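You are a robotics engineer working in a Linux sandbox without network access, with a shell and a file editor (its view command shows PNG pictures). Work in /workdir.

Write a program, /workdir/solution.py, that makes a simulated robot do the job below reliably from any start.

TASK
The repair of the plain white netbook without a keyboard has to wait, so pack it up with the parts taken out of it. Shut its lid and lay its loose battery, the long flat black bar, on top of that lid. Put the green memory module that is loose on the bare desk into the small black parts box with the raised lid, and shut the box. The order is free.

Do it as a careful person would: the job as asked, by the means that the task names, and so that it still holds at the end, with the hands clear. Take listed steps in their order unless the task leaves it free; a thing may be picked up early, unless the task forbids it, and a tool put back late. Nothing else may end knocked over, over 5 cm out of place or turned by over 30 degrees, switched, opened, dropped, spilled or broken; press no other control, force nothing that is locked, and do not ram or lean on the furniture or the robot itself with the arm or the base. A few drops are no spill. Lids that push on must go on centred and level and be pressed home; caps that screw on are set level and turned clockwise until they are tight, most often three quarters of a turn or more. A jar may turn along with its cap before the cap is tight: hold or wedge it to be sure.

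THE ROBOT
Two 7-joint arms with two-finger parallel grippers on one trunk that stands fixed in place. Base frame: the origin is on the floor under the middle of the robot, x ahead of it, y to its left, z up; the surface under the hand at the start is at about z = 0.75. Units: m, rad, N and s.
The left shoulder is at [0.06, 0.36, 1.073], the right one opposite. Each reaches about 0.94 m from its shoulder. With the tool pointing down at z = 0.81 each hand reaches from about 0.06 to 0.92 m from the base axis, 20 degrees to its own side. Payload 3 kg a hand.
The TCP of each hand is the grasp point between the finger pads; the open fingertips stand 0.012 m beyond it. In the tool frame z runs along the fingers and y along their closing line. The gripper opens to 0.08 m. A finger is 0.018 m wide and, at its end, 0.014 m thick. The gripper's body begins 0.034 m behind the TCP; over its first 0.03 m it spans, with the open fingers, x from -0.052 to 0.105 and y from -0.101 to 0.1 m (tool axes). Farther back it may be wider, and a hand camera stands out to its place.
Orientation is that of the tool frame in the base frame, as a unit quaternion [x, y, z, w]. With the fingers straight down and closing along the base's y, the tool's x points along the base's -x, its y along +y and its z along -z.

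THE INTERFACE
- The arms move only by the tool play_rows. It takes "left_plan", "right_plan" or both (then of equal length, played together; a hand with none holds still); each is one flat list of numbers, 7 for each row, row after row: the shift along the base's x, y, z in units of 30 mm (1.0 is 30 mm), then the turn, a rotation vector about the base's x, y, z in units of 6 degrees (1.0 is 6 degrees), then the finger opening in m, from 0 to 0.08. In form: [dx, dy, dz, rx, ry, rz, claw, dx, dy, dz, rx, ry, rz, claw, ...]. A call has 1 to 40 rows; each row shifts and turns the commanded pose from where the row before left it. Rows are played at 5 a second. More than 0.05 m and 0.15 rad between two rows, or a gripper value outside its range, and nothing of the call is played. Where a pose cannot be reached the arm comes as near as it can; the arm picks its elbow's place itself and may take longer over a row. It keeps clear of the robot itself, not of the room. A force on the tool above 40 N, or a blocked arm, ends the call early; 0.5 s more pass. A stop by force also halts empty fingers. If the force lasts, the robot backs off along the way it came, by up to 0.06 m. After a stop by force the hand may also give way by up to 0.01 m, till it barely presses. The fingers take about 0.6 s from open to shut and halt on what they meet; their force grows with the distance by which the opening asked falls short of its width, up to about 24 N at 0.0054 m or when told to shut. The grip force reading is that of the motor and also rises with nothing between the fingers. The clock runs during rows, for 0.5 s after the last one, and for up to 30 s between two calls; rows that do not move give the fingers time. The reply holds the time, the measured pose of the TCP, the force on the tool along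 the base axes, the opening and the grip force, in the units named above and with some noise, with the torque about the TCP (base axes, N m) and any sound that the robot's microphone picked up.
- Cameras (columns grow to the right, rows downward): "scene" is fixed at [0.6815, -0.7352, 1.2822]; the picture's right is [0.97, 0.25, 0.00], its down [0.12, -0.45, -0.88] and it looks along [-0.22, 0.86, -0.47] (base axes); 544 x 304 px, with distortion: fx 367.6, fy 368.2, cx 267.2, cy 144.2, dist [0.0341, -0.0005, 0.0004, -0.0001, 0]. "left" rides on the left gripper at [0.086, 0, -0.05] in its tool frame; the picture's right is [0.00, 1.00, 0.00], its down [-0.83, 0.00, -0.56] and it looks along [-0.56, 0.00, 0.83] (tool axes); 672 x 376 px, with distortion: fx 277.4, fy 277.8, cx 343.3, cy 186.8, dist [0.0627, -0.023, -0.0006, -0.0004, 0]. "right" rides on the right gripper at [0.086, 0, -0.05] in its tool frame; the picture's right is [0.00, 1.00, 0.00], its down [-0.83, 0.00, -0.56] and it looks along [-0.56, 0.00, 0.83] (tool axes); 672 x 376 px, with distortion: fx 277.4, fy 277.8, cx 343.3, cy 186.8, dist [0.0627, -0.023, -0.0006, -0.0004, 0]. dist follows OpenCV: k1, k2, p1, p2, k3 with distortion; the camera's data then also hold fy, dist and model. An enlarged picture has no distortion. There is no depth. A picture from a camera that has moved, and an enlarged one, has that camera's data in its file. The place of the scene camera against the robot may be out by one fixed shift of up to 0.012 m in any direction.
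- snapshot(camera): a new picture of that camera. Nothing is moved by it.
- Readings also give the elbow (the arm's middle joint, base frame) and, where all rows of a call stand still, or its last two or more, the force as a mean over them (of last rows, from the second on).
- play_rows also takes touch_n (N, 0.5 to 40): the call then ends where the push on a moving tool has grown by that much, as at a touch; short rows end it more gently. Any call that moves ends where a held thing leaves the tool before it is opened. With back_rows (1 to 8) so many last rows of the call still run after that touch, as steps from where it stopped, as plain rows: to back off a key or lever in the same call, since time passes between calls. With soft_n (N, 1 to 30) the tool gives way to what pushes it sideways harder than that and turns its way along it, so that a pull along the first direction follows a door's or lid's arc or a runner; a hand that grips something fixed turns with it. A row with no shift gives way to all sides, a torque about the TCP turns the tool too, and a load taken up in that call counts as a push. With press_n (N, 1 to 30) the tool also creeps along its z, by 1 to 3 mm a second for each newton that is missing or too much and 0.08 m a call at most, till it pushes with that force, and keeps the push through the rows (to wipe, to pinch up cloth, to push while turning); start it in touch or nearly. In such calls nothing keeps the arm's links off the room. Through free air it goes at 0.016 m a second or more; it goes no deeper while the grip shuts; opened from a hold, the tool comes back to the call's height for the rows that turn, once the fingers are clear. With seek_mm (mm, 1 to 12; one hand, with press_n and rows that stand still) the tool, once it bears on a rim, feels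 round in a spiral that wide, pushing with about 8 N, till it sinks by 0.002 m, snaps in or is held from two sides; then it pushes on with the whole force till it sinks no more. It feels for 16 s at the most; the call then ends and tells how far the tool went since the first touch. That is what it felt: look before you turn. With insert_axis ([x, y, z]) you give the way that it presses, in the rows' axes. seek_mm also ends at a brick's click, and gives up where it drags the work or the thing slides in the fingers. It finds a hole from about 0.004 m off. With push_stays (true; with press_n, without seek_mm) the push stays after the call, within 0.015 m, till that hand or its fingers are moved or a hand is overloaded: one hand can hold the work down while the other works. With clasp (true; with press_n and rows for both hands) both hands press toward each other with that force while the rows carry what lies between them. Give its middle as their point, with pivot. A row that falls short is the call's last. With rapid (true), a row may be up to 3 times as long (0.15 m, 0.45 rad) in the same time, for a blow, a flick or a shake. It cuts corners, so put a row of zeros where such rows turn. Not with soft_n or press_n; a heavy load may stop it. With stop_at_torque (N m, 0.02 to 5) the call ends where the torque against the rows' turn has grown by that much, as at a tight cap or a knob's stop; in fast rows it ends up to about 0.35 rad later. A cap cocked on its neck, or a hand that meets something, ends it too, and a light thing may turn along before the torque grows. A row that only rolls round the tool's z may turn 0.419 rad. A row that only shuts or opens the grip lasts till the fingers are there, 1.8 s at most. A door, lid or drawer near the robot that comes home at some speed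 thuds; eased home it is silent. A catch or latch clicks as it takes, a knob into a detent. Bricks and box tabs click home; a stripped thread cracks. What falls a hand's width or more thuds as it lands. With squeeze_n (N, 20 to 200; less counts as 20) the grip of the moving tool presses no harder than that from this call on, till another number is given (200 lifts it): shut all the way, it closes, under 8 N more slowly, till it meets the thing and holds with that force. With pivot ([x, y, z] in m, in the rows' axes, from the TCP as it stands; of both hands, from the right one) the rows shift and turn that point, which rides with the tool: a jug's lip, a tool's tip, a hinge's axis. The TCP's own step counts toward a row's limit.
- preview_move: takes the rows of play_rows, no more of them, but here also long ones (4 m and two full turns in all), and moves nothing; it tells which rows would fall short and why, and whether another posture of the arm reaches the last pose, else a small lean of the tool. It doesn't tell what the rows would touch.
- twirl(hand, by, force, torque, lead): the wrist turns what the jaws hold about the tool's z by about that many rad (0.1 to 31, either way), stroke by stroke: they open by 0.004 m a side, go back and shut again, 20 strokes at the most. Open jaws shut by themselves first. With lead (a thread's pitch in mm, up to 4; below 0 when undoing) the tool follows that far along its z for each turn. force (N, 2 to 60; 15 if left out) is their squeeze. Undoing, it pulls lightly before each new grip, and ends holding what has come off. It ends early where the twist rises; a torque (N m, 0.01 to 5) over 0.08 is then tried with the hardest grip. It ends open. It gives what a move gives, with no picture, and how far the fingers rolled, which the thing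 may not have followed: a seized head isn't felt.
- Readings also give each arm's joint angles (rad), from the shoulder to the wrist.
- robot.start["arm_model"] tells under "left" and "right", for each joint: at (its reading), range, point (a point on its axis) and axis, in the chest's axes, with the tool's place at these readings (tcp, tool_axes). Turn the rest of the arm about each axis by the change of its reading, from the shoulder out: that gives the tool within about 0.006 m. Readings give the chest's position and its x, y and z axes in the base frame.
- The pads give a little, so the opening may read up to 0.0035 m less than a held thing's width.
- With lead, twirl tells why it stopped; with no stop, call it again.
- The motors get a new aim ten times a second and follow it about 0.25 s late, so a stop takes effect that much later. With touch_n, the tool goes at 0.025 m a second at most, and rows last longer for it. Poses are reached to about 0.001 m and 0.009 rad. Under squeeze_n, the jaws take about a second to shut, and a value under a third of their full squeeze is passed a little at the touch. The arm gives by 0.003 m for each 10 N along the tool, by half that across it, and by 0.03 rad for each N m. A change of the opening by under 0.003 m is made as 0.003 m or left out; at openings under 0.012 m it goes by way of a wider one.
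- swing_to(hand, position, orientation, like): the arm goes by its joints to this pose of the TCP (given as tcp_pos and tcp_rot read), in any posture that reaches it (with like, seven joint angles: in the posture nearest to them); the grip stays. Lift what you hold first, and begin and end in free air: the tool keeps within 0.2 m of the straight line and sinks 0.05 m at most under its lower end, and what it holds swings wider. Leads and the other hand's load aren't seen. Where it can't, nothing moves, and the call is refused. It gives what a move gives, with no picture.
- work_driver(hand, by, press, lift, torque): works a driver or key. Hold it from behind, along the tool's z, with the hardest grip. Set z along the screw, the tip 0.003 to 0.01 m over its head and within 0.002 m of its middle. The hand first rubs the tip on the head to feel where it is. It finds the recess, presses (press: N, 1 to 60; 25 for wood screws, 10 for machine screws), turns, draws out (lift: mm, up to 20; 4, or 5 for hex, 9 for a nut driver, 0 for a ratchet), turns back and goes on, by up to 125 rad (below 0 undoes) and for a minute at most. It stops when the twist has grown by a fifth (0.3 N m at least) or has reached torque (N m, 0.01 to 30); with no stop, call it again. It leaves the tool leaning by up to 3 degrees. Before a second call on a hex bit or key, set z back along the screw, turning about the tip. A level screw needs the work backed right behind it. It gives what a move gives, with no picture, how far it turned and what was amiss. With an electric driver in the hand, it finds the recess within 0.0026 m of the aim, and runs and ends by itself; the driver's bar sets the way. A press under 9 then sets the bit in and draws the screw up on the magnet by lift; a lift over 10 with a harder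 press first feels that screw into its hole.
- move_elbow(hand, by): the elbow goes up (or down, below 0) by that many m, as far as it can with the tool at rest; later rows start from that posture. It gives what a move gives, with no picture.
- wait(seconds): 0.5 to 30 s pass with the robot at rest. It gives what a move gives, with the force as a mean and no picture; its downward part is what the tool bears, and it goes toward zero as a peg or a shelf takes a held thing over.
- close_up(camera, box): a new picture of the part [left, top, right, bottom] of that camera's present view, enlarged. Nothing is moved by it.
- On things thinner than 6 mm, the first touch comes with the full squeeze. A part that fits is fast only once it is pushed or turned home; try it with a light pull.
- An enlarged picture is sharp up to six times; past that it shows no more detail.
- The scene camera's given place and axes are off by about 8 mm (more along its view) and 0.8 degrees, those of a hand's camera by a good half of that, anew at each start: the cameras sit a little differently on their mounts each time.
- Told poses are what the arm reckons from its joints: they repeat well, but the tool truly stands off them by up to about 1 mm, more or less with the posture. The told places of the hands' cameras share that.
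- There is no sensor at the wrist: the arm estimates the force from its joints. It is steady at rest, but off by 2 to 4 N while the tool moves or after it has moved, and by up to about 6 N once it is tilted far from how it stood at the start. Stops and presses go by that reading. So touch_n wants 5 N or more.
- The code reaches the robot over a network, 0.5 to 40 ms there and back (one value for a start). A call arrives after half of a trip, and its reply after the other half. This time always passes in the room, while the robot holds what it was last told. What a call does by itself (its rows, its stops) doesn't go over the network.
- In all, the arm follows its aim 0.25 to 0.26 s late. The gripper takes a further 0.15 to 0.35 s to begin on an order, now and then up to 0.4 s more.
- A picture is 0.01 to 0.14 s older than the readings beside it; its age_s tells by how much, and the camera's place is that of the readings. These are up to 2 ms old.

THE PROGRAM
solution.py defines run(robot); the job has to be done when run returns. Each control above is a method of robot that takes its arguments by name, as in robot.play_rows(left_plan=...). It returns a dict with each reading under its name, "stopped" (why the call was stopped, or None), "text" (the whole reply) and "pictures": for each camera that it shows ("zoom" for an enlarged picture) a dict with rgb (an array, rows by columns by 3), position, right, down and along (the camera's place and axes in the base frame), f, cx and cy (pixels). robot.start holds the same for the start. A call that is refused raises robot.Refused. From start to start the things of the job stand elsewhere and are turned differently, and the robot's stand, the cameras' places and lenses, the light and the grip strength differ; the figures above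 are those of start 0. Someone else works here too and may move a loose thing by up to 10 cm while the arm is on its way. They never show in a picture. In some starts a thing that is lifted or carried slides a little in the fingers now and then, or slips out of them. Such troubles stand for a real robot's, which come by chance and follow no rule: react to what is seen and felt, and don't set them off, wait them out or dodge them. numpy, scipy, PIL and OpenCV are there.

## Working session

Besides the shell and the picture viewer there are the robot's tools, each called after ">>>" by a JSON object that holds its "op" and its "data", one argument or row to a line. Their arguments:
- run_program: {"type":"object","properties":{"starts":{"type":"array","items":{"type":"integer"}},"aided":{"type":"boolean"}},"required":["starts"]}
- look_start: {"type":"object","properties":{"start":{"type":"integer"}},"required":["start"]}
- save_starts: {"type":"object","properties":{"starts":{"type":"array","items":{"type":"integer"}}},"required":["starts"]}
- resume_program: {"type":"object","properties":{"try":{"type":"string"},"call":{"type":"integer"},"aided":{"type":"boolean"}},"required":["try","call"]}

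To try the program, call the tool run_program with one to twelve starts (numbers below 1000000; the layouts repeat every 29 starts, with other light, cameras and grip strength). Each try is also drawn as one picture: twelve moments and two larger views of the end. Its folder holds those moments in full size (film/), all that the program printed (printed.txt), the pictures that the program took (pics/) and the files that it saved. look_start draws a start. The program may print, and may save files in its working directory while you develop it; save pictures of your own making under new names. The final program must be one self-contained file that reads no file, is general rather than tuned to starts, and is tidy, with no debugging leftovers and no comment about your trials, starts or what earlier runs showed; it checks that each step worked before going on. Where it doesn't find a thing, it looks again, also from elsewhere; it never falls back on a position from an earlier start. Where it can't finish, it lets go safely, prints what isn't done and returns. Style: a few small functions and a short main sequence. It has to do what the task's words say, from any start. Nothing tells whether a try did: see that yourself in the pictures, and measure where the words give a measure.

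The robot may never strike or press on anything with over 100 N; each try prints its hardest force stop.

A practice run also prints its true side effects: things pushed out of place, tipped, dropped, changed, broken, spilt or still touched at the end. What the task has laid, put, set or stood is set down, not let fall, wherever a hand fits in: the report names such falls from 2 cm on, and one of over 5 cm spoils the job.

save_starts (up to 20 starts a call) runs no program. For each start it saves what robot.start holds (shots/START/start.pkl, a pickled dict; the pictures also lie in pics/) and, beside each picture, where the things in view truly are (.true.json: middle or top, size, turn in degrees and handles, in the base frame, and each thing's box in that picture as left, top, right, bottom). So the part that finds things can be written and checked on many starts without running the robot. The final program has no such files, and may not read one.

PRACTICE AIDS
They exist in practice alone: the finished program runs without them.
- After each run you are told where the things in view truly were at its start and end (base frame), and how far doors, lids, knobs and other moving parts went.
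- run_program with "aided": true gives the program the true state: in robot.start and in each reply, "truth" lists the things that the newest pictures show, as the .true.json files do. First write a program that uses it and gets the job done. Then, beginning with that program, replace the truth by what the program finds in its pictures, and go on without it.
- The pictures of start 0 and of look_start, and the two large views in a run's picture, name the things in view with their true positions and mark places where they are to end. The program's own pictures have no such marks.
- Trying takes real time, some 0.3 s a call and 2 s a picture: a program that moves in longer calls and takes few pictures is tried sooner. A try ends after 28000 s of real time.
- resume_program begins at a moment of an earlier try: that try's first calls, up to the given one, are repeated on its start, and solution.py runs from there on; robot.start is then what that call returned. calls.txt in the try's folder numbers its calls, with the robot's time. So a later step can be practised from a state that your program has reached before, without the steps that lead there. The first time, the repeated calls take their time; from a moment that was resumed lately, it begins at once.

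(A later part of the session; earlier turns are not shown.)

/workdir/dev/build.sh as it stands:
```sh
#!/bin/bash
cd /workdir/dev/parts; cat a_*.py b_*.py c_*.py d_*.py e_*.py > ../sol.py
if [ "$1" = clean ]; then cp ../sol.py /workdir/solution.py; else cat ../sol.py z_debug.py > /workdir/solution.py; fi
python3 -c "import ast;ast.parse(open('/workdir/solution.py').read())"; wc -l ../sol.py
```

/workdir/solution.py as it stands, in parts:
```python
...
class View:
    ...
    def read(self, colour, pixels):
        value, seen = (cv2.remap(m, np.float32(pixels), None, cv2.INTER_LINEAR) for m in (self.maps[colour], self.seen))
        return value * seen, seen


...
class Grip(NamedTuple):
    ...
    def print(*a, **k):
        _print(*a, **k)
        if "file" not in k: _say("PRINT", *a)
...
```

```bash
cd /workdir/dev; cat parts/a_models.py parts/b_vision.py
```

```text
"""Pack up the plain netbook: shut it, lay its battery on it, and shut its memory module in the box.

A pose is [x, y, z, yaw, lean x, lean y]; a thing's pose ends with the angle of its lid.
Each frame has z up. A lid's hinge runs along x on the +y side; a hand's camera sits on its -x side.
"""

from copy import copy
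from functools import cache
from itertools import product
from typing import NamedTuple

import cv2
import numpy as np
from scipy.ndimage import binary_opening, distance_transform_edt, maximum_filter, minimum_filter
from scipy.optimize import differential_evolution, least_squares
from scipy.spatial.transform import Rotation

DESK = 0.75
TRAVEL = 0.96  # a TCP this high is clear of everything on the desk
TIP = 0.012  # from the TCP to the fingertips
UP = np.array([0.0, 0.0, 1.0])
CUBE = np.array(list(product((-0.5, 0.5), repeat=3)))


class Setback(Exception):
    """A step did not go as planned."""


class Kind(NamedTuple):
    name: str
    colour: str
    blocks: tuple  # (middle, size) of the body, then of the shut lid
    rim: float  # how far inside and outside its outline the colour is tested
    distance: float  # how high above the desk it is looked at from
    sure: float  # the evidence in each view from which it counts as found
    heights: tuple = (0,)  # how high above the desk it may rest
    hinge: tuple = ()
    angles: tuple = (0,)  # the lid angles that a search starts from
    top: float = 0  # the height of the shut lid
    latched: bool = False


NETBOOK = Kind("netbook", "white", (((0, 0, 0.022), (0.265, 0.182, 0.006)), ((0, -0.003, 0.03), (0.265, 0.178, 0.003))),
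               0.01, 0.38, 42, hinge=(0, 0.086, 0.032), angles=(1.6, 1.8, 2, 2.2, 2.4), top=0.038)
BOX = Kind("parts box", "dark", (((0, 0, 0.018), (0.135, 0.11, 0.022)), ((0, 0, 0.033), (0.134, 0.11, 0.004))),
           0.012, 0.3, 13, hinge=(0, 0.055, 0.031), angles=(1.55, 1.8), top=0.035, latched=True)
BATTERY = Kind("battery", "dark", (((0, 0, 0.009), (0.188, 0.046, 0.018)),), 0.01, 0.28, 14, heights=(0, 0.02, 0.038))
MODULE = Kind("memory module", "green", (((0, 0, 0.001), (0.068, 0.03, 0.002)),),
              0.006, 0.26, 6, heights=np.arange(0, 0.13, 0.01))
BOX_FLOOR = 0.007


def ramp(value, zero, one):
    return np.clip((value - zero) / (one - zero), 0, 1)


def barrier(clearance):
    """A cost that rises steeply over the last centimetre of clearance."""
    return 10 * (np.exp(-np.maximum(clearance, 0) / 0.003) - np.minimum(clearance, 0) / 0.003)


def wrap(angle):
    return (angle + np.pi) % (2 * np.pi) - np.pi


def heading(angle):
    return np.array([np.cos(angle), np.sin(angle), 0])


def frame(pose):
    """The axes of a pose as columns; its -z is tipped toward its lean."""
    return (Rotation.from_rotvec([pose[5], -pose[4], 0]) * Rotation.from_rotvec(pose[3] * UP)).as_matrix()


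def posed(points, pose):
    return points @ frame(pose).T + pose[:3]


def shifted(pose, by):
    return np.r_[pose[:3] + by, pose[3:]]


def line(poses, step):
    """The straight lines through the poses, in steps no longer than that."""
    path = [poses[0]]
    for goal in poses[1:]:
        change = goal - path[-1]
        count = max(np.linalg.norm(change[:3]) / step, (abs(change[3]) + np.linalg.norm(change[4:])) / 0.14)
        path += list(np.linspace(path[-1], goal, int(count) + 2)[1:])
    return path


def filled(middle, size, step=0.014):
    """Points all through a block."""
    ticks = [np.linspace(-side / 2, side / 2, int(side / step + 1.9)) for side in size]
    return np.stack(np.meshgrid(*ticks), -1).reshape(-1, 3) + middle


def fingers(opening):
    """Points all through each of the two tapered fingers, in the hand's frame."""
    x, y, z = np.array(list(product((-0.009, 0, 0.009), (0, 0.5, 1), np.linspace(0, 0.046, 4)))).T
    finger = np.c_[x, opening / 2 + y * (0.014 + 0.26 * z), z - TIP]
    return [finger, finger * (1, -1, 1)]


HAND = np.vstack([filled((0, 0, 0.04), (0.066, 0.204, 0.012)), filled((-0.026, 0, 0.047), (0.157, 0.05, 0.026)),
                  filled((0, 0, 0.1), (0.1, 0.204, 0))[::2], filled((0, 0, 0.15), (0.18, 0.18, 0))[::2]])


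class Thing:
    """A kind of thing at a pose, with the origin and axes of its body and of its lid."""

    def __init__(self, kind, pose):
        self.kind, self.pose = kind, np.array(pose, float)
        self.at, self.axes, self.angle = self.pose[:3], frame(pose), pose[6]
        frames = [(self.at, self.axes)]
        if kind.hinge:
            lid = self.axes @ Rotation.from_rotvec([-self.angle, 0, 0]).as_matrix()
            frames.append((self.at + (self.axes - lid) @ kind.hinge, lid))
        self.blocks = [(origin + axes @ middle, axes, np.array(size))
                       for (origin, axes), (middle, size) in zip(frames, kind.blocks)]

    def opened(self, angle):
        return Thing(self.kind, [*self.pose[:6], angle])

    def crosswise(self):
        """The same block, with its length taken as its width."""
        middle, (length, width, height) = self.kind.blocks[0]
        kind = self.kind._replace(blocks=((middle, (width, length, height)),))
        return Thing(kind, [*self.at, self.pose[3] + np.pi / 2, *self.pose[4:]])

    def corners(self):
        return [middle + CUBE * size @ axes.T for middle, axes, size in self.blocks]

    def points(self, step):
        return np.vstack([middle + filled(0, size, step) @ axes.T for middle, axes, size in self.blocks])

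    def gap(self, points):
        """Each point's distance from the thing."""
        beyond = np.array([abs((points - middle) @ axes) - size / 2 for middle, axes, size in self.blocks])
        return np.linalg.norm(beyond.clip(0), axis=-1).min(axis=0)

    def margins(self, points):
        """How far each point lies within the body's outline, seen from above."""
        middle, axes, size = self.blocks[0]
        return (size / 2 - abs((points - middle) @ axes))[:, :2].min(axis=1)

    def holds(self, other):
        return self.margins(other.corners()[0]).min() > 0


def colour_maps(rgb):
    """How far each pixel is wood, white, green or dark, judged against the desk's own colour."""
    image = cv2.GaussianBlur(rgb.astype(np.float32), (0, 0), 0.8)
    yellow = image[..., :2].min(axis=2) - image[..., 2]
    desk = np.median(image[yellow >= 0.7 * np.percentile(yellow, 98)], axis=0)
    r, g, b = np.moveaxis(image / desk * np.float32([0.72, 0.54, 0.25]) + 0.01, 2, 0)
    wood = ramp(b / g, 0.8, 0.65) * ramp(g / r, 0.5, 0.6) * ramp(g / r, 1, 0.9) * ramp(r, 0.18, 0.28)
    white = ramp(b, 0.3, 0.55) * (1 - wood)
    green = ramp(r / g, 0.95, 0.65) * ramp(b / g, 1.1, 0.9) * ramp(g, 0.06, 0.12)
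    patches, _ = cv2.findContours(np.uint8(green > 0.4), cv2.RETR_EXTERNAL, cv2.CHAIN_APPROX_SIMPLE)
    for patch in patches:
        cv2.fillConvexPoly(green, cv2.convexHull(patch), 1)
    dark = np.clip(1 - wood - white - green, 0, 1)
    return {"wood": wood, "bare": minimum_filter(wood, 9) ** 2, "white": white, "green": green, "dark": dark}


class View:
    """A hand camera's picture as undistorted colour maps."""

    def __init__(self, camera, picture):
        self.camera, self.eye = camera, np.array(picture["position"])
        self.axes = np.array([picture["right"], picture["down"], picture["along"]]).T
        self.focal, self.centre = np.array([picture["f"], picture["fy"]]), np.array([picture["cx"], picture["cy"]])
        lens = np.c_[np.diag([*self.focal, 0])[:, :2], [*self.centre, 1]], np.array(picture["dist"], float)
        self.maps = {name: cv2.undistort(m, *lens) for name, m in colour_maps(picture["rgb"]).items()}
        self.seen = cv2.erode(cv2.undistort(np.ones_like(self.maps["wood"]), *lens), np.ones((5, 5)))

    def without(self, blocks, border):
        """The view without what lies behind the blocks, and so many pixels round them."""
        view = copy(self)
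        view.seen = self.seen.copy()
        for points in blocks:
            hull = cv2.convexHull(np.int32(self.project(points)))
            cv2.polylines(cv2.fillConvexPoly(view.seen, hull, 0), [hull], True, 0, 2 * border)
        return view

    def project(self, points, mount=np.zeros(6)):
        """Pixels of points, for a camera that is shifted and turned on its mount by that much."""
        local = ((points - self.eye) @ self.axes - mount[:3]) @ Rotation.from_rotvec(mount[3:]).as_matrix()
        return local[..., :2] / np.maximum(local[..., 2:], 0.01) * self.focal + self.centre

    def read(self, colour, pixels):
        value, seen = (cv2.remap(m, np.float32(pixels), None, cv2.INTER_LINEAR) for m in (self.maps[colour], self.seen))
        return value * seen, seen


def probes(thing, grow):
    """Points round the edge of each block, that far outside it."""
    ring = np.array([p for a in (-0.5, 0.5) for b in np.linspace(-0.4, 0.4, 5) for p in ((a, b, 0), (b, a, 0))])
    return np.vstack([middle + ring * (size + 2 * grow) @ axes.T for middle, axes, size in thing.blocks])


def guesses(views, kind, centre, radius):
    """The few poses at which the views show the kind's colour inside its outline and not outside."""
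    cell = kind.rim / 2 + 0.001
    pad, n = int(0.3 / cell), int(2 * radius / cell)
    ticks = np.arange(-pad, n + pad) * cell - radius
    grid = np.stack(np.meshgrid(centre[0] + ticks, centre[1] + ticks, 0, indexing="ij"), -1)[:, :, 0]

    @cache
    def layer(level):
        colour, seen = np.sum([v.read(kind.colour, v.project(grid + UP * level * cell)) for v in views], axis=0)
        return (colour - seen / 2) / (seen + 0.5)

    def total(points):
        return sum(layer(k)[pad + i:pad + i + n, pad + j:pad + j + n] for i, j, k in np.int32(np.rint(points / cell)))

    found, best = [], []
    for height, angle, yaw in product(kind.heights, kind.angles, np.radians(range(0, 360 if kind.hinge else 180, 6))):
        pose = np.array([0, 0, DESK + height, yaw, 0, 0, angle])
        thing = Thing(kind, pose)
        score = total(probes(thing, -kind.rim)) - total(probes(thing, kind.rim))
        pose[:2] = grid[pad:, pad:][np.unravel_index(score.argmax(), score.shape)][:2]
        found.append((score.max() * (1 - height), pose))
    for _, pose in sorted(found, key=lambda f: -f[0]):
        if all(np.linalg.norm(pose[:2] - p[:2]) > 0.03 or abs(wrap(pose - p))[3:].max() > 0.5 for p in best):
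            best.append(pose)
    return best[:14]


def outline(pixels):
    """Points round the blocks with these corner pixels: each one's mix of the corners, and its outward normal."""
    blocks, unit, found = np.float32(pixels).reshape(-1, 8, 2), np.eye(len(pixels)), []
    for index, block in enumerate(blocks):
        hull = 8 * index + cv2.convexHull(block, returnPoints=False)[:, 0]
        others = [cv2.convexHull(other) for other in np.delete(blocks, index, axis=0)]
        for a, b in zip(hull, np.roll(hull, -1)):
            side = pixels[b] - pixels[a]
            length = np.linalg.norm(side)
            for t in np.linspace(0.1, 0.9, min(int(length / 7), 20)):
                if all(cv2.pointPolygonTest(o, tuple(pixels[a] + t * side), True) < 6 * index - 3 for o in others):
                    found.append([*(unit[a] * (1 - t) + unit[b] * t), side[1] / length, -side[0] / length])
    return np.hsplit(np.array(found or [[*unit[0], 0, 0]]), [-2])


def edges(view, mount, thing, reach):
    """The seen points of the thing's outline, the pixel of the nearest edge for each, and whether that is strong."""
    mixes, normals = outline(view.project(np.vstack(thing.corners()), mount))
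    steps = np.arange(-reach - 2, reach + 2.1, 0.5)
    across = view.project(mixes @ np.vstack(thing.corners()), mount)[:, None] + steps[:, None] * normals[:, None]
    value, seen = view.read(thing.kind.colour, across)
    drop = (value[:, :-8] + value[:, 2:-6] - value[:, 6:-2] - value[:, 8:]) / 2
    best = (drop * (1 - 0.3 * (steps[4:-4] / reach) ** 2)).argmax(axis=1)
    rows = np.flatnonzero(seen.min(axis=1) > 0.9)
    return mixes[rows], normals[rows], across[rows, best[rows] + 4], drop[rows, best[rows]] > 0.35


class Fit(NamedTuple):
    evidence: float  # points of the outline that lie on an edge, less those that do not
    thing: Thing


def fit(views, kind, guess):
    """Pull a guess, and the cameras' mounts with it, onto the edges."""
    mount = [0.003] * 3 + [0.005] * 3
    spread = np.array([0.05, 0.05, 0.02 if kind.heights[-1] else 0.002, 0.5, 0.015, 0.015, 0.3, *mount, *mount])

    def unpack(x):
        return Thing(kind, guess + (x * spread)[:7]), dict(zip(("left", "right"), (x * spread)[7:].reshape(2, 6)))

    def misses(x, soft):
        thing, mounts = unpack(x)
        corners = np.vstack(thing.corners())
        miss = np.concatenate([((v.project(mix @ corners, mounts[v.camera]) - edge) * normal).sum(axis=1)[strong]
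                               for v, (mix, normal, edge, strong) in zip(views, matches)])
        return np.r_[2 * x, np.sign(miss) * np.sqrt(np.log1p((miss / soft) ** 2)) * soft]

    x = np.zeros(len(spread))
    for reach in (14, 9, 5, 3, 2):
        thing, mounts = unpack(x)
        matches = [edges(v, mounts[v.camera], thing, reach) for v in views]
        x = least_squares(misses, x, args=[reach / 3], max_nfev=8).x
    strong = np.concatenate([match[3] for match in matches])
    return Fit(strong.sum() - (~strong).sum() - x @ x, unpack(x)[0])


def find(views, kind, centre, radius):
    """The best fit of the kind to the views within that distance of the centre."""
    fits = [fit(views, kind, guess) for guess in guesses(views, kind, centre, radius)]
    fits = [f for f in fits if f.thing.angle > min(kind.angles) - 0.6]
    return max(fits, key=lambda f: f.evidence, default=Fit(0, None))
```

```bash
cd /workdir/dev; cat parts/c_arm.py parts/d_bench.py
```

```text
class Arm:
    """One arm: what it reaches, how it moves, and what it holds."""

    def __init__(self, robot, name):
        self.robot, self.name, self.reply = robot, name, robot.start
        self.shoulder = np.add(robot.start["chest position"], robot.start["arm_model"][name]["point"][1])
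        self.side = np.sign(self.shoulder[1])
        self.opening, self.load, self.taken_at, self.clicked = 0.08, [], None, False

    def bearing(self, point):
        return np.arctan2(*(point[:2] - self.shoulder[:2])[::-1])

    def easy_yaw(self, point):
        """The middle of the wrist's range of yaw at that point."""
        return self.bearing(point) - self.side * np.pi / 4

    def unwrapped(self, pose):
        pose = np.array(pose, float)
        pose[3] = self.easy_yaw(pose) + wrap(pose[3] - self.easy_yaw(pose))
        return pose

    def pose(self):
        axes = Rotation.from_quat(self.reply[f"{self.name}_tcp_rot"]).as_matrix() * (-1, 1, -1)
        lean = -axes[:2, 2] / np.sinc(np.arccos(min(1, axes[2, 2])) / np.pi)
        ahead = axes[:, 0] @ frame([0, 0, 0, 0, *lean])
        return self.unwrapped([*self.reply[f"{self.name}_tcp_pos"], np.arctan2(ahead[1], ahead[0]), *lean])

    def width(self):
        return self.reply[f"{self.name}_opening"]

    def spare(self, pose):
        """How much farther the arm could stretch at that pose, and how much more it could fold."""
        up = frame(pose)[:, 2]
        wrist = pose[:3] + 0.207 * up - self.shoulder
        across = np.sqrt(wrist @ wrist - (wrist @ up) ** 2)
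        return 0.719 - np.hypot(wrist @ up, across - 0.088), across - 0.29

    def strain(self, pose):
        """A cost for being near the end of the reach or of the wrist's range, and for leaning."""
        twist = wrap(pose[3] - self.easy_yaw(pose))
        return barrier(min(self.spare(pose))) + (twist / 2.7) ** 16 + 4 * pose[4:] @ pose[4:]

    def send(self, rows, **how):
        """Play the rows. Gives the reason for a stop, or None."""
        for first in range(0, len(rows), 40):
            self.reply = self.robot.play_rows(**{f"{self.name}_plan": np.ravel(rows[first:first + 40]).tolist()}, **how)
            self.clicked |= "click" in self.reply["text"]
            if "left the tool" in self.reply["text"]:
                self.load = []
                raise Setback(f"the {self.name} hand lost what it held")
            if self.reply["stopped"]:
                return self.reply["stopped"]
        return None

    def play(self, goals, step, **how):
        """Go through the goals in straight lines. Gives the reason for a stop, or None."""
        path = line([self.pose(), *map(self.unwrapped, goals)], step)
        rows = [[*(b - a)[:3] / 0.03, *Rotation.from_matrix(frame(b) @ frame(a).T).as_rotvec(degrees=True) / 6,
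                 self.opening] for a, b in zip(path, path[1:] + path[-1:])]
        return self.send(rows, **how)

    def move(self, *goals, step=0.04, **how):
        if stopped := self.play(goals, step, **how):
            raise Setback(f"the {self.name} arm stopped: {stopped}")
        if np.linalg.norm(self.pose()[:3] - goals[-1][:3]) > 0.01:
            raise Setback(f"the {self.name} arm fell short")

    def touch(self, goal, force):
        """Go down until something bears the hand. Gives how far above the goal that is."""
        self.play([shifted(goal, 0.012 * UP)], 0.01, touch_n=force)
        for push in (force, force + 4):
            if not self.play([shifted(goal, -0.03 * UP)], 0.0012, touch_n=push):
                raise Setback(f"the {self.name} hand touched nothing")
        return self.pose()[2] - goal[2]

    def set_fingers(self, opening):
        """Work the fingers gently, in small steps. Gives the reason for a stop, or None."""
        steps = np.linspace(self.width(), opening, int(abs(opening - self.width()) / 0.004) + 1)[1:]
        self.opening = opening
        return self.send([[0] * 6 + [step] for step in [*steps, *3 * [opening]]])

    def release(self):
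        """Open the fingers a little round the load and rise from it."""
        self.set_fingers(min(self.width() + 0.012, 0.08))
        self.load = []
        self.move(shifted(self.pose(), 0.04 * UP), step=0.01)

    def rise(self):
        pose = self.pose()
        if pose[2] < TRAVEL - 0.02:
            self.move(shifted(pose, (TRAVEL - pose[2]) * UP), step=0.025)

    def park(self):
        """Go aside, and take up the posture of the start again."""
        goal = np.array([0.38, 0.52 * self.side, 1.1, 0, 0, 0])
        if np.linalg.norm(self.pose()[:3] - goal[:3]) > 0.02:
            self.rise()
            self.play([goal], 0.04)
            self.reply = self.robot.swing_to(hand=self.name, position=goal[:3].tolist(), orientation=[0, 1, 0, 0],
                                             like=self.robot.start[f"{self.name}_joint angles"])

    def look(self, spot, turn, height):
        """View a spot of the desk at a slant, from as near to the wanted side as the arm reaches."""
        yaw = self.easy_yaw(spot) + turn
        eye = np.array([*spot, DESK + height]) - 0.4 * height * heading(yaw)
        for _ in range(200):
            lean = np.arctan2((spot - eye[:2]) @ heading(yaw)[:2], height) - 0.5
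            pose = np.r_[eye, yaw, lean * heading(yaw)[:2]]
            pose[:3] -= frame(pose) @ (-0.086, 0, 0.05)
            stretch, fold = self.spare(pose)
            if min(stretch, fold) > 0.01:
                break
            eye += 0.005 * np.sign(stretch - fold) * heading(self.bearing(pose))
        self.rise()
        self.opening = 0.08
        self.play([shifted(pose, max(0, TRAVEL - pose[2]) * UP)], 0.04)
        view = View(self.name, self.robot.snapshot(camera=self.name)["pictures"][self.name])
        return view.without([posed(finger, self.pose()) for finger in fingers(0.08)], 24)


class Bench:
    """Both arms, and what their cameras have shown of the desk."""

    CELL = 0.005
    TICKS = np.arange(0.1, 1.15, CELL), np.arange(-0.6, 0.6, CELL)
    GRID = np.stack(np.meshgrid(*TICKS, DESK, indexing="ij"), -1)[:, :, 0]
    LEVELS = np.arange(0.005, 0.13, 0.01)

    def __init__(self, robot):
        self.robot, self.arms = robot, [Arm(robot, "left"), Arm(robot, "right")]
        self.known, self.blocked, self.rings, self.overview = {}, [], [], []
        self.free, self.heights = np.zeros((len(self.LEVELS), *self.GRID.shape[:2])), None
        self.fall = 0  # how far above its place the last load left the hand

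    def use(self, arm):
        for other in self.arms:
            if other is not arm:
                other.park()
        return arm

    def ring(self, spot, height, turns=(2.1, 0, -2.1)):
        """Views from round a spot, by the arms that are near it. They are kept until something is handled."""
        for centre, how, views in self.rings:
            if np.linalg.norm(centre - spot) < 0.07 and how == turns:
                return views
        near = [np.linalg.norm(spot - arm.shoulder[:2]) for arm in self.arms]
        views = [self.use(arm).look(spot, arm.side * turn, height)
                 for arm, distance in zip(self.arms, near) if distance < min(near) + 0.14 for turn in turns]
        for view, (index, level) in product(views, enumerate(self.LEVELS)):
            pixels = view.project(self.GRID + level * UP)
            bare, white = view.read("bare", pixels)[0], view.read("white", pixels)[0]
            self.free[index] += bare + 0.6 * (level > NETBOOK.top) * white
        self.rings.append((spot, turns, views))
        return views

    def spots(self, kind):
        """Where to look for a thing: where it was last seen, then where views of the whole desk suggest."""
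        if kind.name in self.known:
            yield self.known[kind.name].at[:2]
            if kind.hinge:
                return
        for ahead, turns in ((0.6, (2, 0, -2)), (0.45, (1.3, -1.3)), (0.75, (2.3, 0.8, -0.8, -2.3))):
            if kind.name in self.known or not self.overview or ahead != 0.6:
                self.overview = [view for y in (0.16, -0.16) for view in self.ring(np.array([ahead, y]), 0.45, turns)]
            best = find(self.overview, kind, (0.6, 0), 0.48)
            if best.evidence > 0:
                yield best.thing.at[:2]

    def locate(self, *kinds):
        """Look closely until the thing is found as one of these kinds, the likelier ones first."""
        lids = [thing.corners()[1] for thing in self.known.values() if thing.angle > 1 and not kinds[0].hinge]
        for spot in self.spots(kinds[0]):
            for turns, extra in (((2.1, 0, -2.1), 0), ((1.6, -0.5, -2.3), 0.08)):
                views = [view.without(lids, 2) for view in self.ring(spot, kinds[0].distance + extra, turns)]
                for kind in kinds:
                    best = find(views, kind, spot, 0.13)
                    if best.evidence > kind.sure * len(views):
                        self.known[kind.name] = best.thing
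                        return best.thing
        raise Setback(f"the {kinds[0].name} was not found")

    def approach(self, arm, pose, opening):
        """Bring a hand down from above to a pose near its work."""
        self.use(arm).rise()
        arm.opening, self.rings = opening, []
        arm.move(shifted(pose, max(0, TRAVEL - pose[2]) * UP))
        arm.move(pose, step=0.01, touch_n=9)

    def cells(self, points):
        return np.int32((points - self.GRID[0, 0])[:, :2] / self.CELL + 0.5).clip(0, np.array(self.GRID.shape[:2]) - 1)

    def map_heights(self, *ignored):
        """Work out how high things may stand on the desk, without the ignored ones."""
        hull = cv2.convexHull(np.int32(np.argwhere(minimum_filter(self.free[0], 7).T > 1.5)))
        solid = (self.free < 0.9) & (cv2.fillConvexPoly(np.zeros(self.GRID.shape[:2]), hull, 1) > 0)
        for k in range(1, len(solid)):
            solid[k] = binary_opening(solid[k] & maximum_filter(solid[k - 1], 3), np.ones((1 + k // 2, 1 + k // 2)))
        heights = DESK + 0.01 * solid.sum(axis=0)
        for thing in self.known.values():
            points, cover = thing.points(0.004), np.zeros_like(heights)
            np.maximum.at(cover, tuple(self.cells(points).T), points[:, 2])
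            heights[maximum_filter(cover, 7 if thing.kind.hinge else 5) > 0] = DESK
            heights = np.maximum(heights, cover * (thing not in ignored))
        self.heights = maximum_filter(heights, 3)

    def clearing(self):
        """A roomy patch of bare desk in front of the robot."""
        room = distance_transform_edt((self.free[0] > 1.5) & (self.heights <= DESK)) * self.CELL
        away = np.linalg.norm(self.GRID - (0.45, 0, DESK), axis=-1)
        best = np.unravel_index(np.argmax(room.clip(0, 0.07) - 0.3 * away ** 2), room.shape)
        side = 2 * room[best] + 0.02
        patch = Kind("patch", "bare", (((0, 0, 0), (side, side, 0)),), 0, 0, 0)
        return Thing(patch, [*self.GRID[best], 0, 0, 0, 0])

    def depth(self, points):
        return self.heights[tuple(self.cells(points).T)] - points[:, 2]

    def crowding(self, points):
        under = (self.depth(points) + 0.005).clip(0)
        return 40 * under.max() + 600 * under.mean()

    def cost(self, arm, pose, thing):
        """How awkward a pose is: for the arm, among the clutter, near that thing, and near where a hand was stopped."""
        hand = posed(HAND, pose)
        apart = [np.linalg.norm([*(pose - old)[:2], 0.03 * np.sin(pose[3] - old[3])]) for old in self.blocked]
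        repeated = ramp(np.array(apart), 0.015, 0).sum()
        return arm.strain(pose) + self.crowding(hand) + barrier(thing.gap(hand)).sum() + 8 * repeated

    def route(self, arm, via, goal):
        """Cost and poses for taking the load by way of one pose to just above another, as low as the desk allows."""
        points = np.vstack([HAND, *fingers(arm.width()), *arm.load])
        poses = np.array(line([arm.pose(), via, goal], 0.032))
        needed = [pose[2] + self.depth(posed(points, pose)).max() for pose in poses]
        poses[:, 2] = maximum_filter(needed, 3) + 0.013 + np.ptp(arm.load[0][:, 2]) / 2
        poses = np.vstack([poses, shifted(goal, 0.03 * UP)])
        lengths = np.linalg.norm(np.diff(poses[:, :3], axis=0), axis=1)
        return lengths @ (5 + 30 * ramp(poses[:-1, 2] - goal[2], 0.04, 0.1)) + max(map(arm.strain, poses)), poses

    def carry(self, arm, goal):
        """Take the load to just above the goal, by a way on which it is seldom high."""
        self.map_heights()
        goal = arm.unwrapped(goal)
        angles = np.radians(range(0, 360, 15))
        vias = [shifted(goal, away * heading(angle)) for away in (0.07, 0.12, 0.18) for angle in angles]
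        _, poses = min((self.route(arm, via, goal) for via in [goal, *vias]), key=lambda r: r[0])
        arm.move(poses[0], step=0.012)
        arm.move(*poses[1:], step=0.045)
```

```bash
cd /workdir/dev; cat parts/e_steps.py; echo ------; cat probe.py; echo -----; cat resume.py
```

```text
def cheapest(plan, limits):
    """The arguments, within plus and minus the limits, at which the plan (cost, ...) costs least."""
    return differential_evolution(lambda x: plan(*x)[0], [(-limit, limit) for limit in limits],
                                  maxiter=40, popsize=14, tol=0, seed=0, polish=False).x


def behind_lid(thing, along, turn, clear=0):
    """The pose, turned as given, whose shut fingers lie against the back of the lid near its edge."""
    (middle, axes, size), hand = thing.blocks[1], frame([0, 0, 0, *turn])
    up, outward = hand[:, 2], -axes[:, 1]
    back = np.cross(up, thing.axes[:, 0])
    edge = middle + axes @ (along, -size[1] / 2, thing.kind.top - thing.kind.blocks[1][0][2])
    tip = edge - 0.125 * size[1] * (up if outward @ back > 0 else outward)
    return np.r_[tip + (abs(back @ hand) @ (0.009, 0.016, 0) + clear) * back + TIP * up, turn]


def resting(pose, points, height):
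    """The pose at which the lowest of the hand's points is that high above the desk."""
    return shifted(pose, (DESK + height - posed(points, pose)[:, 2].min()) * UP)


def plan_shutting(bench, arm, thing):
    """Cost, arm, the poses that get behind the lid and sweep it down, and the pose that presses it home."""
    stages = [thing.opened(angle) for angle in np.linspace(max(thing.angle, 0.25), 0.25, 13)]
    wider = thing.opened(stages[0].angle + 0.016 / thing.blocks[1][2][1])

    def plan(along, yaw, *leans, every=4):
        yaw += arm.easy_yaw(thing.at)
        turns = np.linspace([yaw, *leans[:2]], [yaw, *leans[2:]], len(stages))
        entry = behind_lid(wider, along, turns[0], 0.008)
        sweep = [behind_lid(stage, along, turn) for stage, turn in zip(stages[::every], turns[::every])]
        press = resting(np.r_[thing.at + along * thing.axes[:, 0], turns[-1]], np.vstack(fingers(0)), thing.kind.top)
        states = [stages[0], *stages[::every], thing.opened(0)]
        cost = max(bench.cost(arm, pose, state) for pose, state in zip([entry, *sweep, press], states))
        cost += arm.strain(shifted(entry, 0.06 * frame(entry)[:, 2])) + arm.strain(press)
        return cost + 100 * along ** 2 + np.cos(yaw - thing.pose[3]) ** 2, arm, entry, sweep, press

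    return plan(*cheapest(plan, (0.042, 2.8, 0.6, 0.6, 0.4, 0.4)), every=1)


def shut(bench, kind):
    """Push a lid down from behind with shut fingers, press it home, and feel that it lies level."""
    thing = bench.locate(kind, kind._replace(angles=(0, 0.5, 1)))
    bench.map_heights(thing)
    _, arm, entry, sweep, press = min((plan_shutting(bench, arm, thing) for arm in bench.arms), key=lambda p: p[0])
    bench.approach(arm, shifted(entry, 0.06 * frame(entry)[:, 2]), 0)
    arm.move(entry, step=0.004, touch_n=9)
    arm.move(*sweep, step=0.004, touch_n=14)
    lifted = shifted(sweep[-1], 0.008 * UP)
    arm.move(lifted, shifted(press, (lifted[2] - press[2]) * UP), touch_n=9)
    if abs(arm.touch(press, 12)) > 0.006 or kind.latched and not any(each.clicked for each in bench.arms):
        raise Setback(f"the {kind.name}'s lid is not home")
    bench.known[kind.name] = thing.opened(0)


class Grip(NamedTuple):
    cost: float
    arm: Arm = None
    pose: np.ndarray = None
    opening: float = 0
    load: np.ndarray = None  # points all through the thing, in the hand's frame


def plan_grip(bench, arm, thing, offset, holder):
    """The easiest grip across the thing, that far from its middle.

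    In a tight place the hand may either pitch or come down askew, so that the shutting fingers turn the thing.
    """
    (middle, size), grips = thing.kind.blocks[0], [Grip(np.inf)]
    skews = np.linspace(-0.8, 0.8, 9) * max(0, 1 - abs(offset) / (size[0] / 2 - 0.012))
    slants = [(skew, 0) for skew in skews] + [(0, pitch) for pitch in (-0.45, -0.3, -0.15, 0.15, 0.3, 0.45)]
    for turn, (skew, pitch), left, right in product((0, np.pi), slants, (0.012, 0.005), (0.012, 0.005)):
        opening = size[1] / np.cos(skew) + 0.018 * abs(np.tan(skew)) + left + right
        if opening > 0.08:
            continue
        yaw = thing.pose[3] + turn
        spot = [*thing.at[:2], max(thing.at[2], DESK)] - offset * heading(yaw)
        spot += (left - right) / 2 * heading(yaw + skew + np.pi / 2)
        pose = np.r_[spot, yaw + skew, pitch * heading(yaw + skew)[:2]]
        load = posed(filled(middle, size) + (offset, 0, 0), [*pose[:4], 0, 0])
        pose[:3] += TIP * frame(pose)[:, 2] + 0.009 * abs(pitch) * UP
        points = posed(np.vstack(fingers(opening)), pose)
        off_the_rim = max(holder.margins(points).min(), -holder.margins(points).max())
        cost = bench.cost(arm, pose, holder) + bench.crowding(points) + barrier(off_the_rim - 0.003)
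        cost += 30 * abs(offset) + 8 * abs(pitch) + 4 * abs(skew) - 60 * (left + right)
        grips.append(Grip(cost, arm, pose, opening, (load - pose[:3]) @ frame(pose)))
    return min(grips, key=lambda grip: grip.cost)


def plan_drop(bench, grip, holder, height):
    """Cost and pose for setting the load down well within the holder's outline."""
    arm, points = grip.arm, np.vstack([grip.load, *fingers(np.ptp(grip.load[:, 1]) + 0.012)])

    def plan(x, y, yaw, *lean):
        pose = resting(np.r_[holder.at + (x, y, 0), arm.easy_yaw(holder.at) + yaw, lean], points, height)
        cost = bench.cost(arm, pose, holder) + barrier(holder.margins(posed(points, pose)).min() - 0.009)
        laid = posed(grip.load, pose)
        cost += 80 * laid[:, 2].std() + 200 * np.sum((laid.mean(axis=0) - holder.at)[:2] ** 2)
        return cost + 0.1 * abs(pose[3] - arm.unwrapped(grip.pose)[3]) - 10 * holder.margins(laid).min(), pose

    return plan(*cheapest(plan, (0.06, 0.06, 2.8, 0.4, 0.4)))


def plan_transfer(bench, thing, holder, height):
    """The grip and the drop: at the holder, or first on the bare desk if the thing is too hemmed in for that."""
    bench.map_heights(thing, holder)
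    offsets = np.array([0, -1, 1, -2, 2]) * min(thing.kind.blocks[0][1][0] / 7, 0.018)
    grips = [plan_grip(bench, arm, thing, offset, holder) for arm, offset in product(bench.arms, offsets)]
    costs, drops = zip(*[plan_drop(bench, grip, holder, height) for grip in grips])
    best = np.argmin([grip.cost + cost for grip, cost in zip(grips, costs)])
    lengthwise = [plan_grip(bench, arm, thing.crosswise(), offset, holder)
                  for arm, offset in product(bench.arms, offsets[:3])]
    easiest = min(grips + lengthwise, key=lambda grip: grip.cost)
    if grips[best].cost + costs[best] > easiest.cost + min(costs) + 2:
        bench.map_heights(thing)
        patch = bench.clearing()
        cost, drop = plan_drop(bench, easiest, patch, 0)
        if cost < 20 and not patch.holds(thing):
            return easiest, drop
    return grips[best], drops[best]


def pick(bench, kind, grip):
    """Feel down beside the thing to what it lies on, and grip it."""
    arm = grip.arm
    bench.approach(arm, shifted(grip.pose, 0.07 * UP), grip.opening)
    if arm.touch(grip.pose, 6) > 0.016:
        raise Setback(f"a finger came down on something near the {kind.name}")
    arm.move(shifted(arm.pose(), kind.blocks[0][1][2] / 5 * UP))
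    if arm.set_fingers(0) or abs(arm.width() - np.ptp(grip.load[:, 1])) > 0.005:
        arm.release()
        raise Setback(f"the {kind.name} is not in the fingers")
    arm.load, arm.taken_at = [grip.load], arm.pose()
    return arm


def stow(bench, kind, holder_kind, height):
    """Set a thing down at that height within the holder's outline, and see that it lies there."""
    holder, thing = bench.locate(holder_kind), bench.locate(kind)
    grip, drop = plan_transfer(bench, thing, holder, height)
    if holder.holds(thing) and grip.cost > (50 if bench.fall > 0.035 else 8):
        print(f"The {kind.name} has slipped into its place, where no hand gets at it.")
        return
    arm = pick(bench, kind, grip)
    try:
        bench.carry(arm, drop)
        if arm.touch(drop, 6) > 0.016:
            raise Setback(f"something is in the way of the {kind.name}")
    finally:
        bench.known[kind.name] = Thing(kind, [*arm.pose()[:2], DESK, drop[3], 0, 0, 0])
        bench.fall = arm.pose()[2] - drop[2]
    arm.release()
    if not bench.locate(holder_kind).holds(bench.locate(kind)):
        raise Setback(f"the {kind.name} is not in its place yet")


def recover(bench):
    """Put back whatever a hand still holds, and lift the hands clear."""
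    for arm in bench.arms:
        if arm.load:
            bench.carry(arm, arm.taken_at)
            arm.touch(arm.taken_at, 6)
            arm.release()
        arm.rise()


def attempt(bench, step, *arguments):
    """Try a step a few times. Tells whether it worked."""
    for _ in range(8):
        try:
            recover(bench)
            step(bench, *arguments)
            return True
        except (Setback, bench.robot.Refused) as setback:
            print("Setback:", setback)
            bench.blocked += [arm.pose() for arm in bench.arms if arm.pose()[2] < TRAVEL - 0.02]
    return False


def run(robot):
    bench = Bench(robot)
    jobs = ([("shut the netbook", shut, NETBOOK),
             ("lay the battery on its lid", stow, BATTERY, NETBOOK._replace(angles=(0,)), NETBOOK.top)],
            [("put the memory module into the box", stow, MODULE, BOX, BOX_FLOOR),
             ("shut the box", shut, BOX)])
    for steps in jobs:
        while steps and attempt(bench, *steps[0][1:]):
            steps.pop(0)
        for name, *_ in steps:
            print("Not done:", name)
    attempt(bench, lambda bench: bench.use(None))
------


_run_logged = run
def _resumed(robot):
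    robot.start.setdefault("arm_model", {'left': {'point': [[0.06, 0.36, 0.0], [0.06, 0.36, 0.0], [-0.0593, 0.3645, 0.2926], [0.0167, 0.3573, 0.3237], [0.4064, 0.3239, 0.2877], [0.4064, 0.3239, 0.2877], [0.4942, 0.3168, 0.1807]]}, 'right': {'point': [[0.06, -0.36, 0.0], [0.06, -0.36, 0.0], [0.0925, -0.3518, 0.3142], [0.17, -0.3248, 0.3055], [0.5381, -0.1968, 0.2569], [0.5381, -0.1968, 0.2569], [0.6212, -0.1677, 0.1499]]}})
    bench = Bench(robot)
    for arm in bench.arms: arm.reply = dict(robot.start)
    robot.start["left_joint angles"], robot.start["right_joint angles"] = [0.038, -0.387, 0.052, 2.262, 0.021, 1.267, 0.08], [0.248, 0.106, 0.087, 1.801, -0.01, 1.236, 0.337]
    arm = bench.arms[1]; arm.rise()
    def truth():
        r = robot.snapshot(camera="scene")
        t = r["truth"]; t = t if isinstance(t, list) else [dict(v, name=k) for k, v in t.items()]
        m = [x for x in t if "memory module" == x.get("name")][0]
        return m
    tips = np.vstack(fingers(0))
    m = truth(); print(m)
    for along, yaw, lean, d, turn, force in ((0, 1.57, (0, 0), (-.05, 0), 0, -.002), (0, 1.57, (0, 0), (0, .04), .8, -.002), (0, 1.57, (0, 0), (0, -.04), -.8, 9),
                                   (.022, 1.57, (0, .4), (.0, .04), 0, -.002), (.022, 1.57, (0, .4), (.0, -.04), 0, 9), (.022, 1.57, (.3, .3), (-.02, .04), 0, -.002), (.0, 1.57, (.3, .3), (.02, -.04), 0.6, 9),
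                                   (0, 1.57, (.4, 0), (.0, .04), -.6, -.002), (0, 1.57, (.15, .1), (.0, -.04), .6, -.003)):
        at = np.array(m["centre"]); a = np.radians(m["yaw"])
        p = resting(np.r_[at + along * heading(a), yaw, lean], tips, 0.003)
        p[:2] -= (posed(tips, p)[np.argsort(posed(tips, p)[:, 2])[:3 if any(lean) else 18]].mean(axis=0) - at - along * heading(a))[:2]
        bench.approach(arm, shifted(p, 0.05 * UP), 0)
        over = arm.touch(p, 6)
        q = arm.pose() + (*d, 0, turn, 0, 0)
        r = arm.play([q], 0.003, press_n=force) if force > 0 else arm.play([shifted(arm.pose(), force * UP), shifted(q, force * UP)], 0.003)
        f = arm.reply["right_force"]; z = arm.pose()
        arm.move(shifted(arm.pose(), 0.12 * UP), step=0.02)
        m = truth()
        print("over %.4f" % over, along, lean, d, turn, force, "->", np.array(m["centre"]) - at, "turn %.2f" % wrap(np.radians(m["yaw"]) - a), r, f, z - q)
_run = _resumed
-----


_run_logged = run
def _resumed(robot):
    robot.start.setdefault("arm_model", {'left': {'point': [[0.06, 0.36, 0.0], [0.06, 0.36, 0.0], [-0.0593, 0.3645, 0.2926], [0.0167, 0.3573, 0.3237], [0.4064, 0.3239, 0.2877], [0.4064, 0.3239, 0.2877], [0.4942, 0.3168, 0.1807]]}, 'right': {'point': [[0.06, -0.36, 0.0], [0.06, -0.36, 0.0], [0.0925, -0.3518, 0.3142], [0.17, -0.3248, 0.3055], [0.5381, -0.1968, 0.2569], [0.5381, -0.1968, 0.2569], [0.6212, -0.1677, 0.1499]]}})
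    bench = Bench(robot)
    for arm in bench.arms: arm.reply = dict(robot.start)
    robot.start["left_joint angles"], robot.start["right_joint angles"] = [0.038, -0.387, 0.052, 2.262, 0.021, 1.267, 0.08], [0.248, 0.106, 0.087, 1.801, -0.01, 1.236, 0.337]
    attempt(bench, stow, MODULE, BOX, BOX_FLOOR) and attempt(bench, shut, BOX)
    attempt(bench, lambda bench: bench.use(None))
_run = _resumed
```

```bash
cd /workdir/dev; ./build.sh clean; cd ..; awk 'length>120' solution.py | wc -l; grep -nE "open\(|pickle|truth" solution.py; python3 - <<'E'
s=open('/workdir/solution.py').read()
print('\n\n\n\n' in s)
E
md5sum solution.py; cp solution.py dev/clean_043.py
```

```text
734 ../sol.py
0
False
9f42cd75f1882d81f62a1632acb7b5ff  solution.py
```

>>> {"op": "run_program", "data": {
  "starts": [667,668,669,670,671,672,673,674,675,676,677,678]
}}

```text
start 667: the program ran to its end; ended at 427 s after 135 calls; force stops 0; side effects: none; picture: runs/043_start667/film.png
truly, at the start (base frame, m): plain netbook lid middle [0.448, 0.272, 0.843], turned to 134.3 degrees (shut 0.0, open 115.0); netbook battery middle [0.55, -0.225, 0.759], turned 0.0 degrees; plain netbook middle [0.32, 0.202, 0.761], turned -61.0 degrees; memory module middle [0.34, -0.15, 0.752], turned -90.0 degrees; parts box middle [0.734, -0.015, 0.765], turned 65.0 degrees; parts box lid middle [0.674, 0.013, 0.835], turned to 100.0 degrees (shut 0.0, open 105.0); disc lid middle [0.689, 0.232, 0.865], turned to -0.0 degrees (shut 0.0, open 80.0); tuning dial middle [0.678, 0.142, 0.869], turned to 60.0 degrees (shut 0.0, open 240.0); volume dial middle [0.678, 0.322, 0.869], turned to 60.0 degrees (shut 0.0, open 240.0); play button middle [0.706, 0.144, 0.863], slid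 to -0.0 (shut 0.0, open 0.002); mode switch middle [0.705, 0.329, 0.866], slid to 0.0 (shut 0.0, open 0.018); cd radio middle [0.682, 0.232, 0.806], turned -90.0 degrees; carrying handle middle [0.754, 0.232, 0.85], turned to -0.0 degrees (shut 0.0, open 90.0); stickered netbook lid middle [0.498, -0.032, 0.782], turned to -0.0 degrees (shut 0.0, open 115.0); stickered netbook top cover middle [0.493, -0.033, 0.765], turned -80.0 degrees; stickered netbook middle [0.505, -0.031, 0.762], turned -80.0 degrees
truly, at the end (base frame, m): plain netbook lid middle [0.318, 0.201, 0.783], turned to -0.0 degrees (shut 0.0, open 115.0); netbook battery middle [0.318, 0.202, 0.797], turned 119.0 degrees; plain netbook middle [0.319, 0.201, 0.761], turned -61.0 degrees; memory module middle [0.733, -0.014, 0.759], turned -25.0 degrees; parts box middle [0.735, -0.016, 0.765], turned 64.0 degrees; parts box lid middle [0.735, -0.016, 0.783], turned to -0.0 degrees (shut 0.0, open 105.0); toothbrush middle [0.392, -0.533, 0.756], turned 21.0 degrees; dusting brush middle [0.368, -0.481, 0.756], turned 23.0 degrees; long flat screwdriver middle [0.434, -0.566, 0.763], turned 30.0 degrees; charging plug middle [0.586, -0.46, 0.756], turned 8.0 degrees; screw tin middle [0.393, -0.285, 0.764], turned -90.0 degrees; volume dial middle [0.678, 0.322, 0.869], turned to 60.0 degrees (shut 0.0, open 240.0); precision screwdriver middle [0.58, -0.334, 0.761], turned -90.0 degrees; spare netbook keyboard middle [0.335, -0.78, 0.752], turned -86.0 degrees; power supply switch middle [0.721, -0.396, 0.837], turned to -12.0 degrees (shut -12.0, open 12.0)
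truly, parts that move: plain netbook lid turns from 0 (shut) to 115 (open) degrees: 134.3 at the start, -0 to 134.3 on the way, -0 at the end; parts box lid turns from 0 (shut) to 105 (open) degrees: 100 at the start, -0 to 100.1 on the way, -0 at the end; disc lid turns from 0 (shut) to 80 (open) degrees: -0 at the start, -0 to -0 on the way, -0 at the end; tuning dial turns from 0 (shut) to 240 (open) degrees: 60 at the start, 60 to 60 on the way, 60 at the end; volume dial turns from 0 (shut) to 240 (open) degrees: 60 at the start, 60 to 60 on the way, 60 at the end; play button slides from 0 (shut) to 2 (open) mm: -0 at the start, -0 to -0 on the way, -0 at the end; mode switch slides from 0 (shut) to 18 (open) mm: 0 at the start, 0 to 0 on the way, 0 at the end; carrying handle turns from 0 (shut) to 90 (open) degrees: -0 at the start, -0 to -0 on the way, -0 at the end

start 668: the program ran to its end; ended at 442 s after 137 calls; force stops 0; side effects: none; picture: runs/043_start668/film.png
truly, at the start (base frame, m): plain netbook lid middle [0.448, 0.322, 0.843], turned to 134.3 degrees (shut 0.0, open 115.0); netbook battery middle [0.55, -0.175, 0.759], turned 0.0 degrees; plain netbook middle [0.32, 0.252, 0.761], turned -61.0 degrees; memory module middle [0.34, -0.1, 0.752], turned -90.0 degrees; parts box middle [0.811, 0.061, 0.768], turned 3.0 degrees; parts box lid middle [0.804, 0.127, 0.838], turned to 100.0 degrees (shut 0.0, open 105.0); volume dial middle [0.678, 0.372, 0.869], turned to 60.0 degrees (shut 0.0, open 240.0); mode switch middle [0.705, 0.379, 0.866], slid to 0.0 (shut 0.0, open 0.018); disc lid middle [0.689, 0.282, 0.865], turned to -0.0 degrees (shut 0.0, open 80.0); power supply switch middle [0.721, -0.347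, 0.837], turned to -12.0 degrees (shut -12.0, open 12.0); wire loop middle [0.688, -0.108, 0.752], turned -90.0 degrees; bench power supply middle [0.755, -0.312, 0.792], turned -91.0 degrees; tuning dial middle [0.678, 0.192, 0.869], turned to 60.0 degrees (shut 0.0, open 240.0); carrying handle middle [0.754, 0.282, 0.85], turned to -0.0 degrees (shut 0.0, open 90.0); play button middle [0.706, 0.194, 0.863], slid to -0.0 (shut 0.0, open 0.002); precision screwdriver middle [0.58, -0.284, 0.761], turned -90.0 degrees
truly, at the end (base frame, m): plain netbook lid middle [0.318, 0.25, 0.783], turned to -0.0 degrees (shut 0.0, open 115.0); netbook battery middle [0.315, 0.249, 0.797], turned 97.0 degrees; plain netbook middle [0.318, 0.25, 0.761], turned -62.0 degrees; memory module middle [0.816, 0.063, 0.762], turned 78.0 degrees; parts box middle [0.806, 0.061, 0.768], turned 1.0 degrees; parts box lid middle [0.805, 0.06, 0.786], turned to -0.0 degrees (shut 0.0, open 105.0); toothbrush middle [0.392, -0.483, 0.756], turned 21.0 degrees; long flat screwdriver middle [0.434, -0.516, 0.763], turned 30.0 degrees; dusting brush middle [0.368, -0.431, 0.756], turned 23.0 degrees; volume dial middle [0.678, 0.372, 0.869], turned to 60.0 degrees (shut 0.0, open 240.0); spare netbook keyboard middle [0.335, -0.73, 0.752], turned -86.0 degrees; charging plug middle [0.586, -0.41, 0.756], turned 8.0 degrees; carton flap middle [0.581, -0.793, 0.848], turned to -0.0 degrees (shut 0.0, open 120.0); mode switch middle [0.705, 0.379, 0.866], slid to 0.0 (shut 0.0, open 0.018); plain netbook top cover middle [0.313, 0.248, 0.765], turned -62.0 degrees; voltage dial middle [0.723, -0.422, 0.842], turned to 0.0 degrees (shut 0.0, open 240.0)
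truly, parts that move: plain netbook lid turns from 0 (shut) to 115 (open) degrees: 134.3 at the start, -0 to 134.3 on the way, -0 at the end; parts box lid turns from 0 (shut) to 105 (open) degrees: 100 at the start, -0 to 100.1 on the way, -0 at the end; volume dial turns from 0 (shut) to 240 (open) degrees: 60 at the start, 60 to 60 on the way, 60 at the end; mode switch slides from 0 (shut) to 18 (open) mm: 0 at the start, 0 to 0 on the way, 0 at the end; disc lid turns from 0 (shut) to 80 (open) degrees: -0 at the start, -0 to -0 on the way, -0 at the end; power supply switch turns from -12 (shut) to 12 (open) degrees: -12 at the start, -12 to -12 on the way, -12 at the end; tuning dial turns from 0 (shut) to 240 (open) degrees: 60 at the start, 60 to 60 on the way, 60 at the end; carrying handle turns from 0 (shut) to 90 (open) degrees: -0 at the start, -0 to -0 on the way, -0 at the end

start 669: the program ran to its end; ended at 553 s after 176 calls; force stops 1, the hardest at 40 N; side effects: none; picture: runs/043_start669/film.png
truly, at the start (base frame, m): plain netbook lid middle [0.448, 0.272, 0.843], turned to 134.3 degrees (shut 0.0, open 115.0); netbook battery middle [0.55, -0.225, 0.759], turned 0.0 degrees; plain netbook middle [0.32, 0.202, 0.761], turned -61.0 degrees; memory module middle [0.34, -0.15, 0.752], turned -90.0 degrees; parts box middle [0.803, -0.074, 0.768], turned 138.0 degrees; parts box lid middle [0.752, -0.129, 0.832], turned to 104.5 degrees (shut 0.0, open 105.0); tuning dial middle [0.678, 0.142, 0.869], turned to 60.0 degrees (shut 0.0, open 240.0); disc lid middle [0.689, 0.232, 0.865], turned to -0.0 degrees (shut 0.0, open 80.0); volume dial middle [0.678, 0.322, 0.869], turned to 60.0 degrees (shut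 0.0, open 240.0); play button middle [0.706, 0.144, 0.863], slid to -0.0 (shut 0.0, open 0.002); mode switch middle [0.705, 0.329, 0.866], slid to 0.0 (shut 0.0, open 0.018); plain netbook power button middle [0.428, 0.139, 0.776], slid to -0.0 (shut 0.0, open 0.001); cd radio middle [0.682, 0.232, 0.806], turned -90.0 degrees; carrying handle middle [0.754, 0.232, 0.85], turned to -0.0 degrees (shut 0.0, open 90.0); plain netbook top cover middle [0.315, 0.199, 0.765], turned -61.0 degrees; power supply switch middle [0.721, -0.397, 0.837], turned to -12.0 degrees (shut -12.0, open 12.0)
truly, at the end (base frame, m): plain netbook lid middle [0.318, 0.201, 0.783], turned to -0.0 degrees (shut 0.0, open 115.0); netbook battery middle [0.318, 0.2, 0.797], turned -41.0 degrees; plain netbook middle [0.319, 0.201, 0.761], turned -61.0 degrees; memory module middle [0.769, -0.093, 0.759], turned 52.0 degrees; parts box middle [0.776, -0.08, 0.765], turned 158.0 degrees; parts box lid middle [0.776, -0.079, 0.783], turned to -0.0 degrees (shut 0.0, open 105.0); toothbrush middle [0.392, -0.533, 0.756], turned 21.0 degrees; dusting brush middle [0.368, -0.481, 0.756], turned 23.0 degrees; long flat screwdriver middle [0.434, -0.566, 0.763], turned 30.0 degrees; touchpad connector strip middle [0.374, 0.434, 0.75], turned -38.0 degrees; charging plug middle [0.586, -0.46, 0.756], turned 8.0 degrees; screw tin middle [0.393, -0.286, 0.764], turned -90.0 degrees; volume dial middle [0.678, 0.322, 0.869], turned to 60.0 degrees (shut 0.0, open 240.0); precision screwdriver middle [0.58, -0.334, 0.761], turned -90.0 degrees; voltage dial middle [0.723, -0.472, 0.842], turned to 0.0 degrees (shut 0.0, open 240.0); spare netbook keyboard middle [0.335, -0.78, 0.752], turned -86.0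 degrees
truly, parts that move: plain netbook lid turns from 0 (shut) to 115 (open) degrees: 134.3 at the start, -0 to 134.3 on the way, -0 at the end; parts box lid turns from 0 (shut) to 105 (open) degrees: 104.5 at the start, -0 to 105 on the way, -0 at the end; tuning dial turns from 0 (shut) to 240 (open) degrees: 60 at the start, 60 to 60 on the way, 60 at the end; disc lid turns from 0 (shut) to 80 (open) degrees: -0 at the start, -0 to -0 on the way, -0 at the end; volume dial turns from 0 (shut) to 240 (open) degrees: 60 at the start, 60 to 60 on the way, 60 at the end; play button slides from 0 (shut) to 2 (open) mm: -0 at the start, -0 to -0 on the way, -0 at the end; mode switch slides from 0 (shut) to 18 (open) mm: 0 at the start, 0 to 0 on the way, 0 at the end; plain netbook power button slides from 0 (shut) to 1 (open) mm: -0 at the start, -0 to -0 on the way, -0 at the end
Setback: the parts box's lid is not home

start 670: the program ran to its end; ended at 519 s after 167 calls; force stops 0; side effects: none; picture: runs/043_start670/film.png
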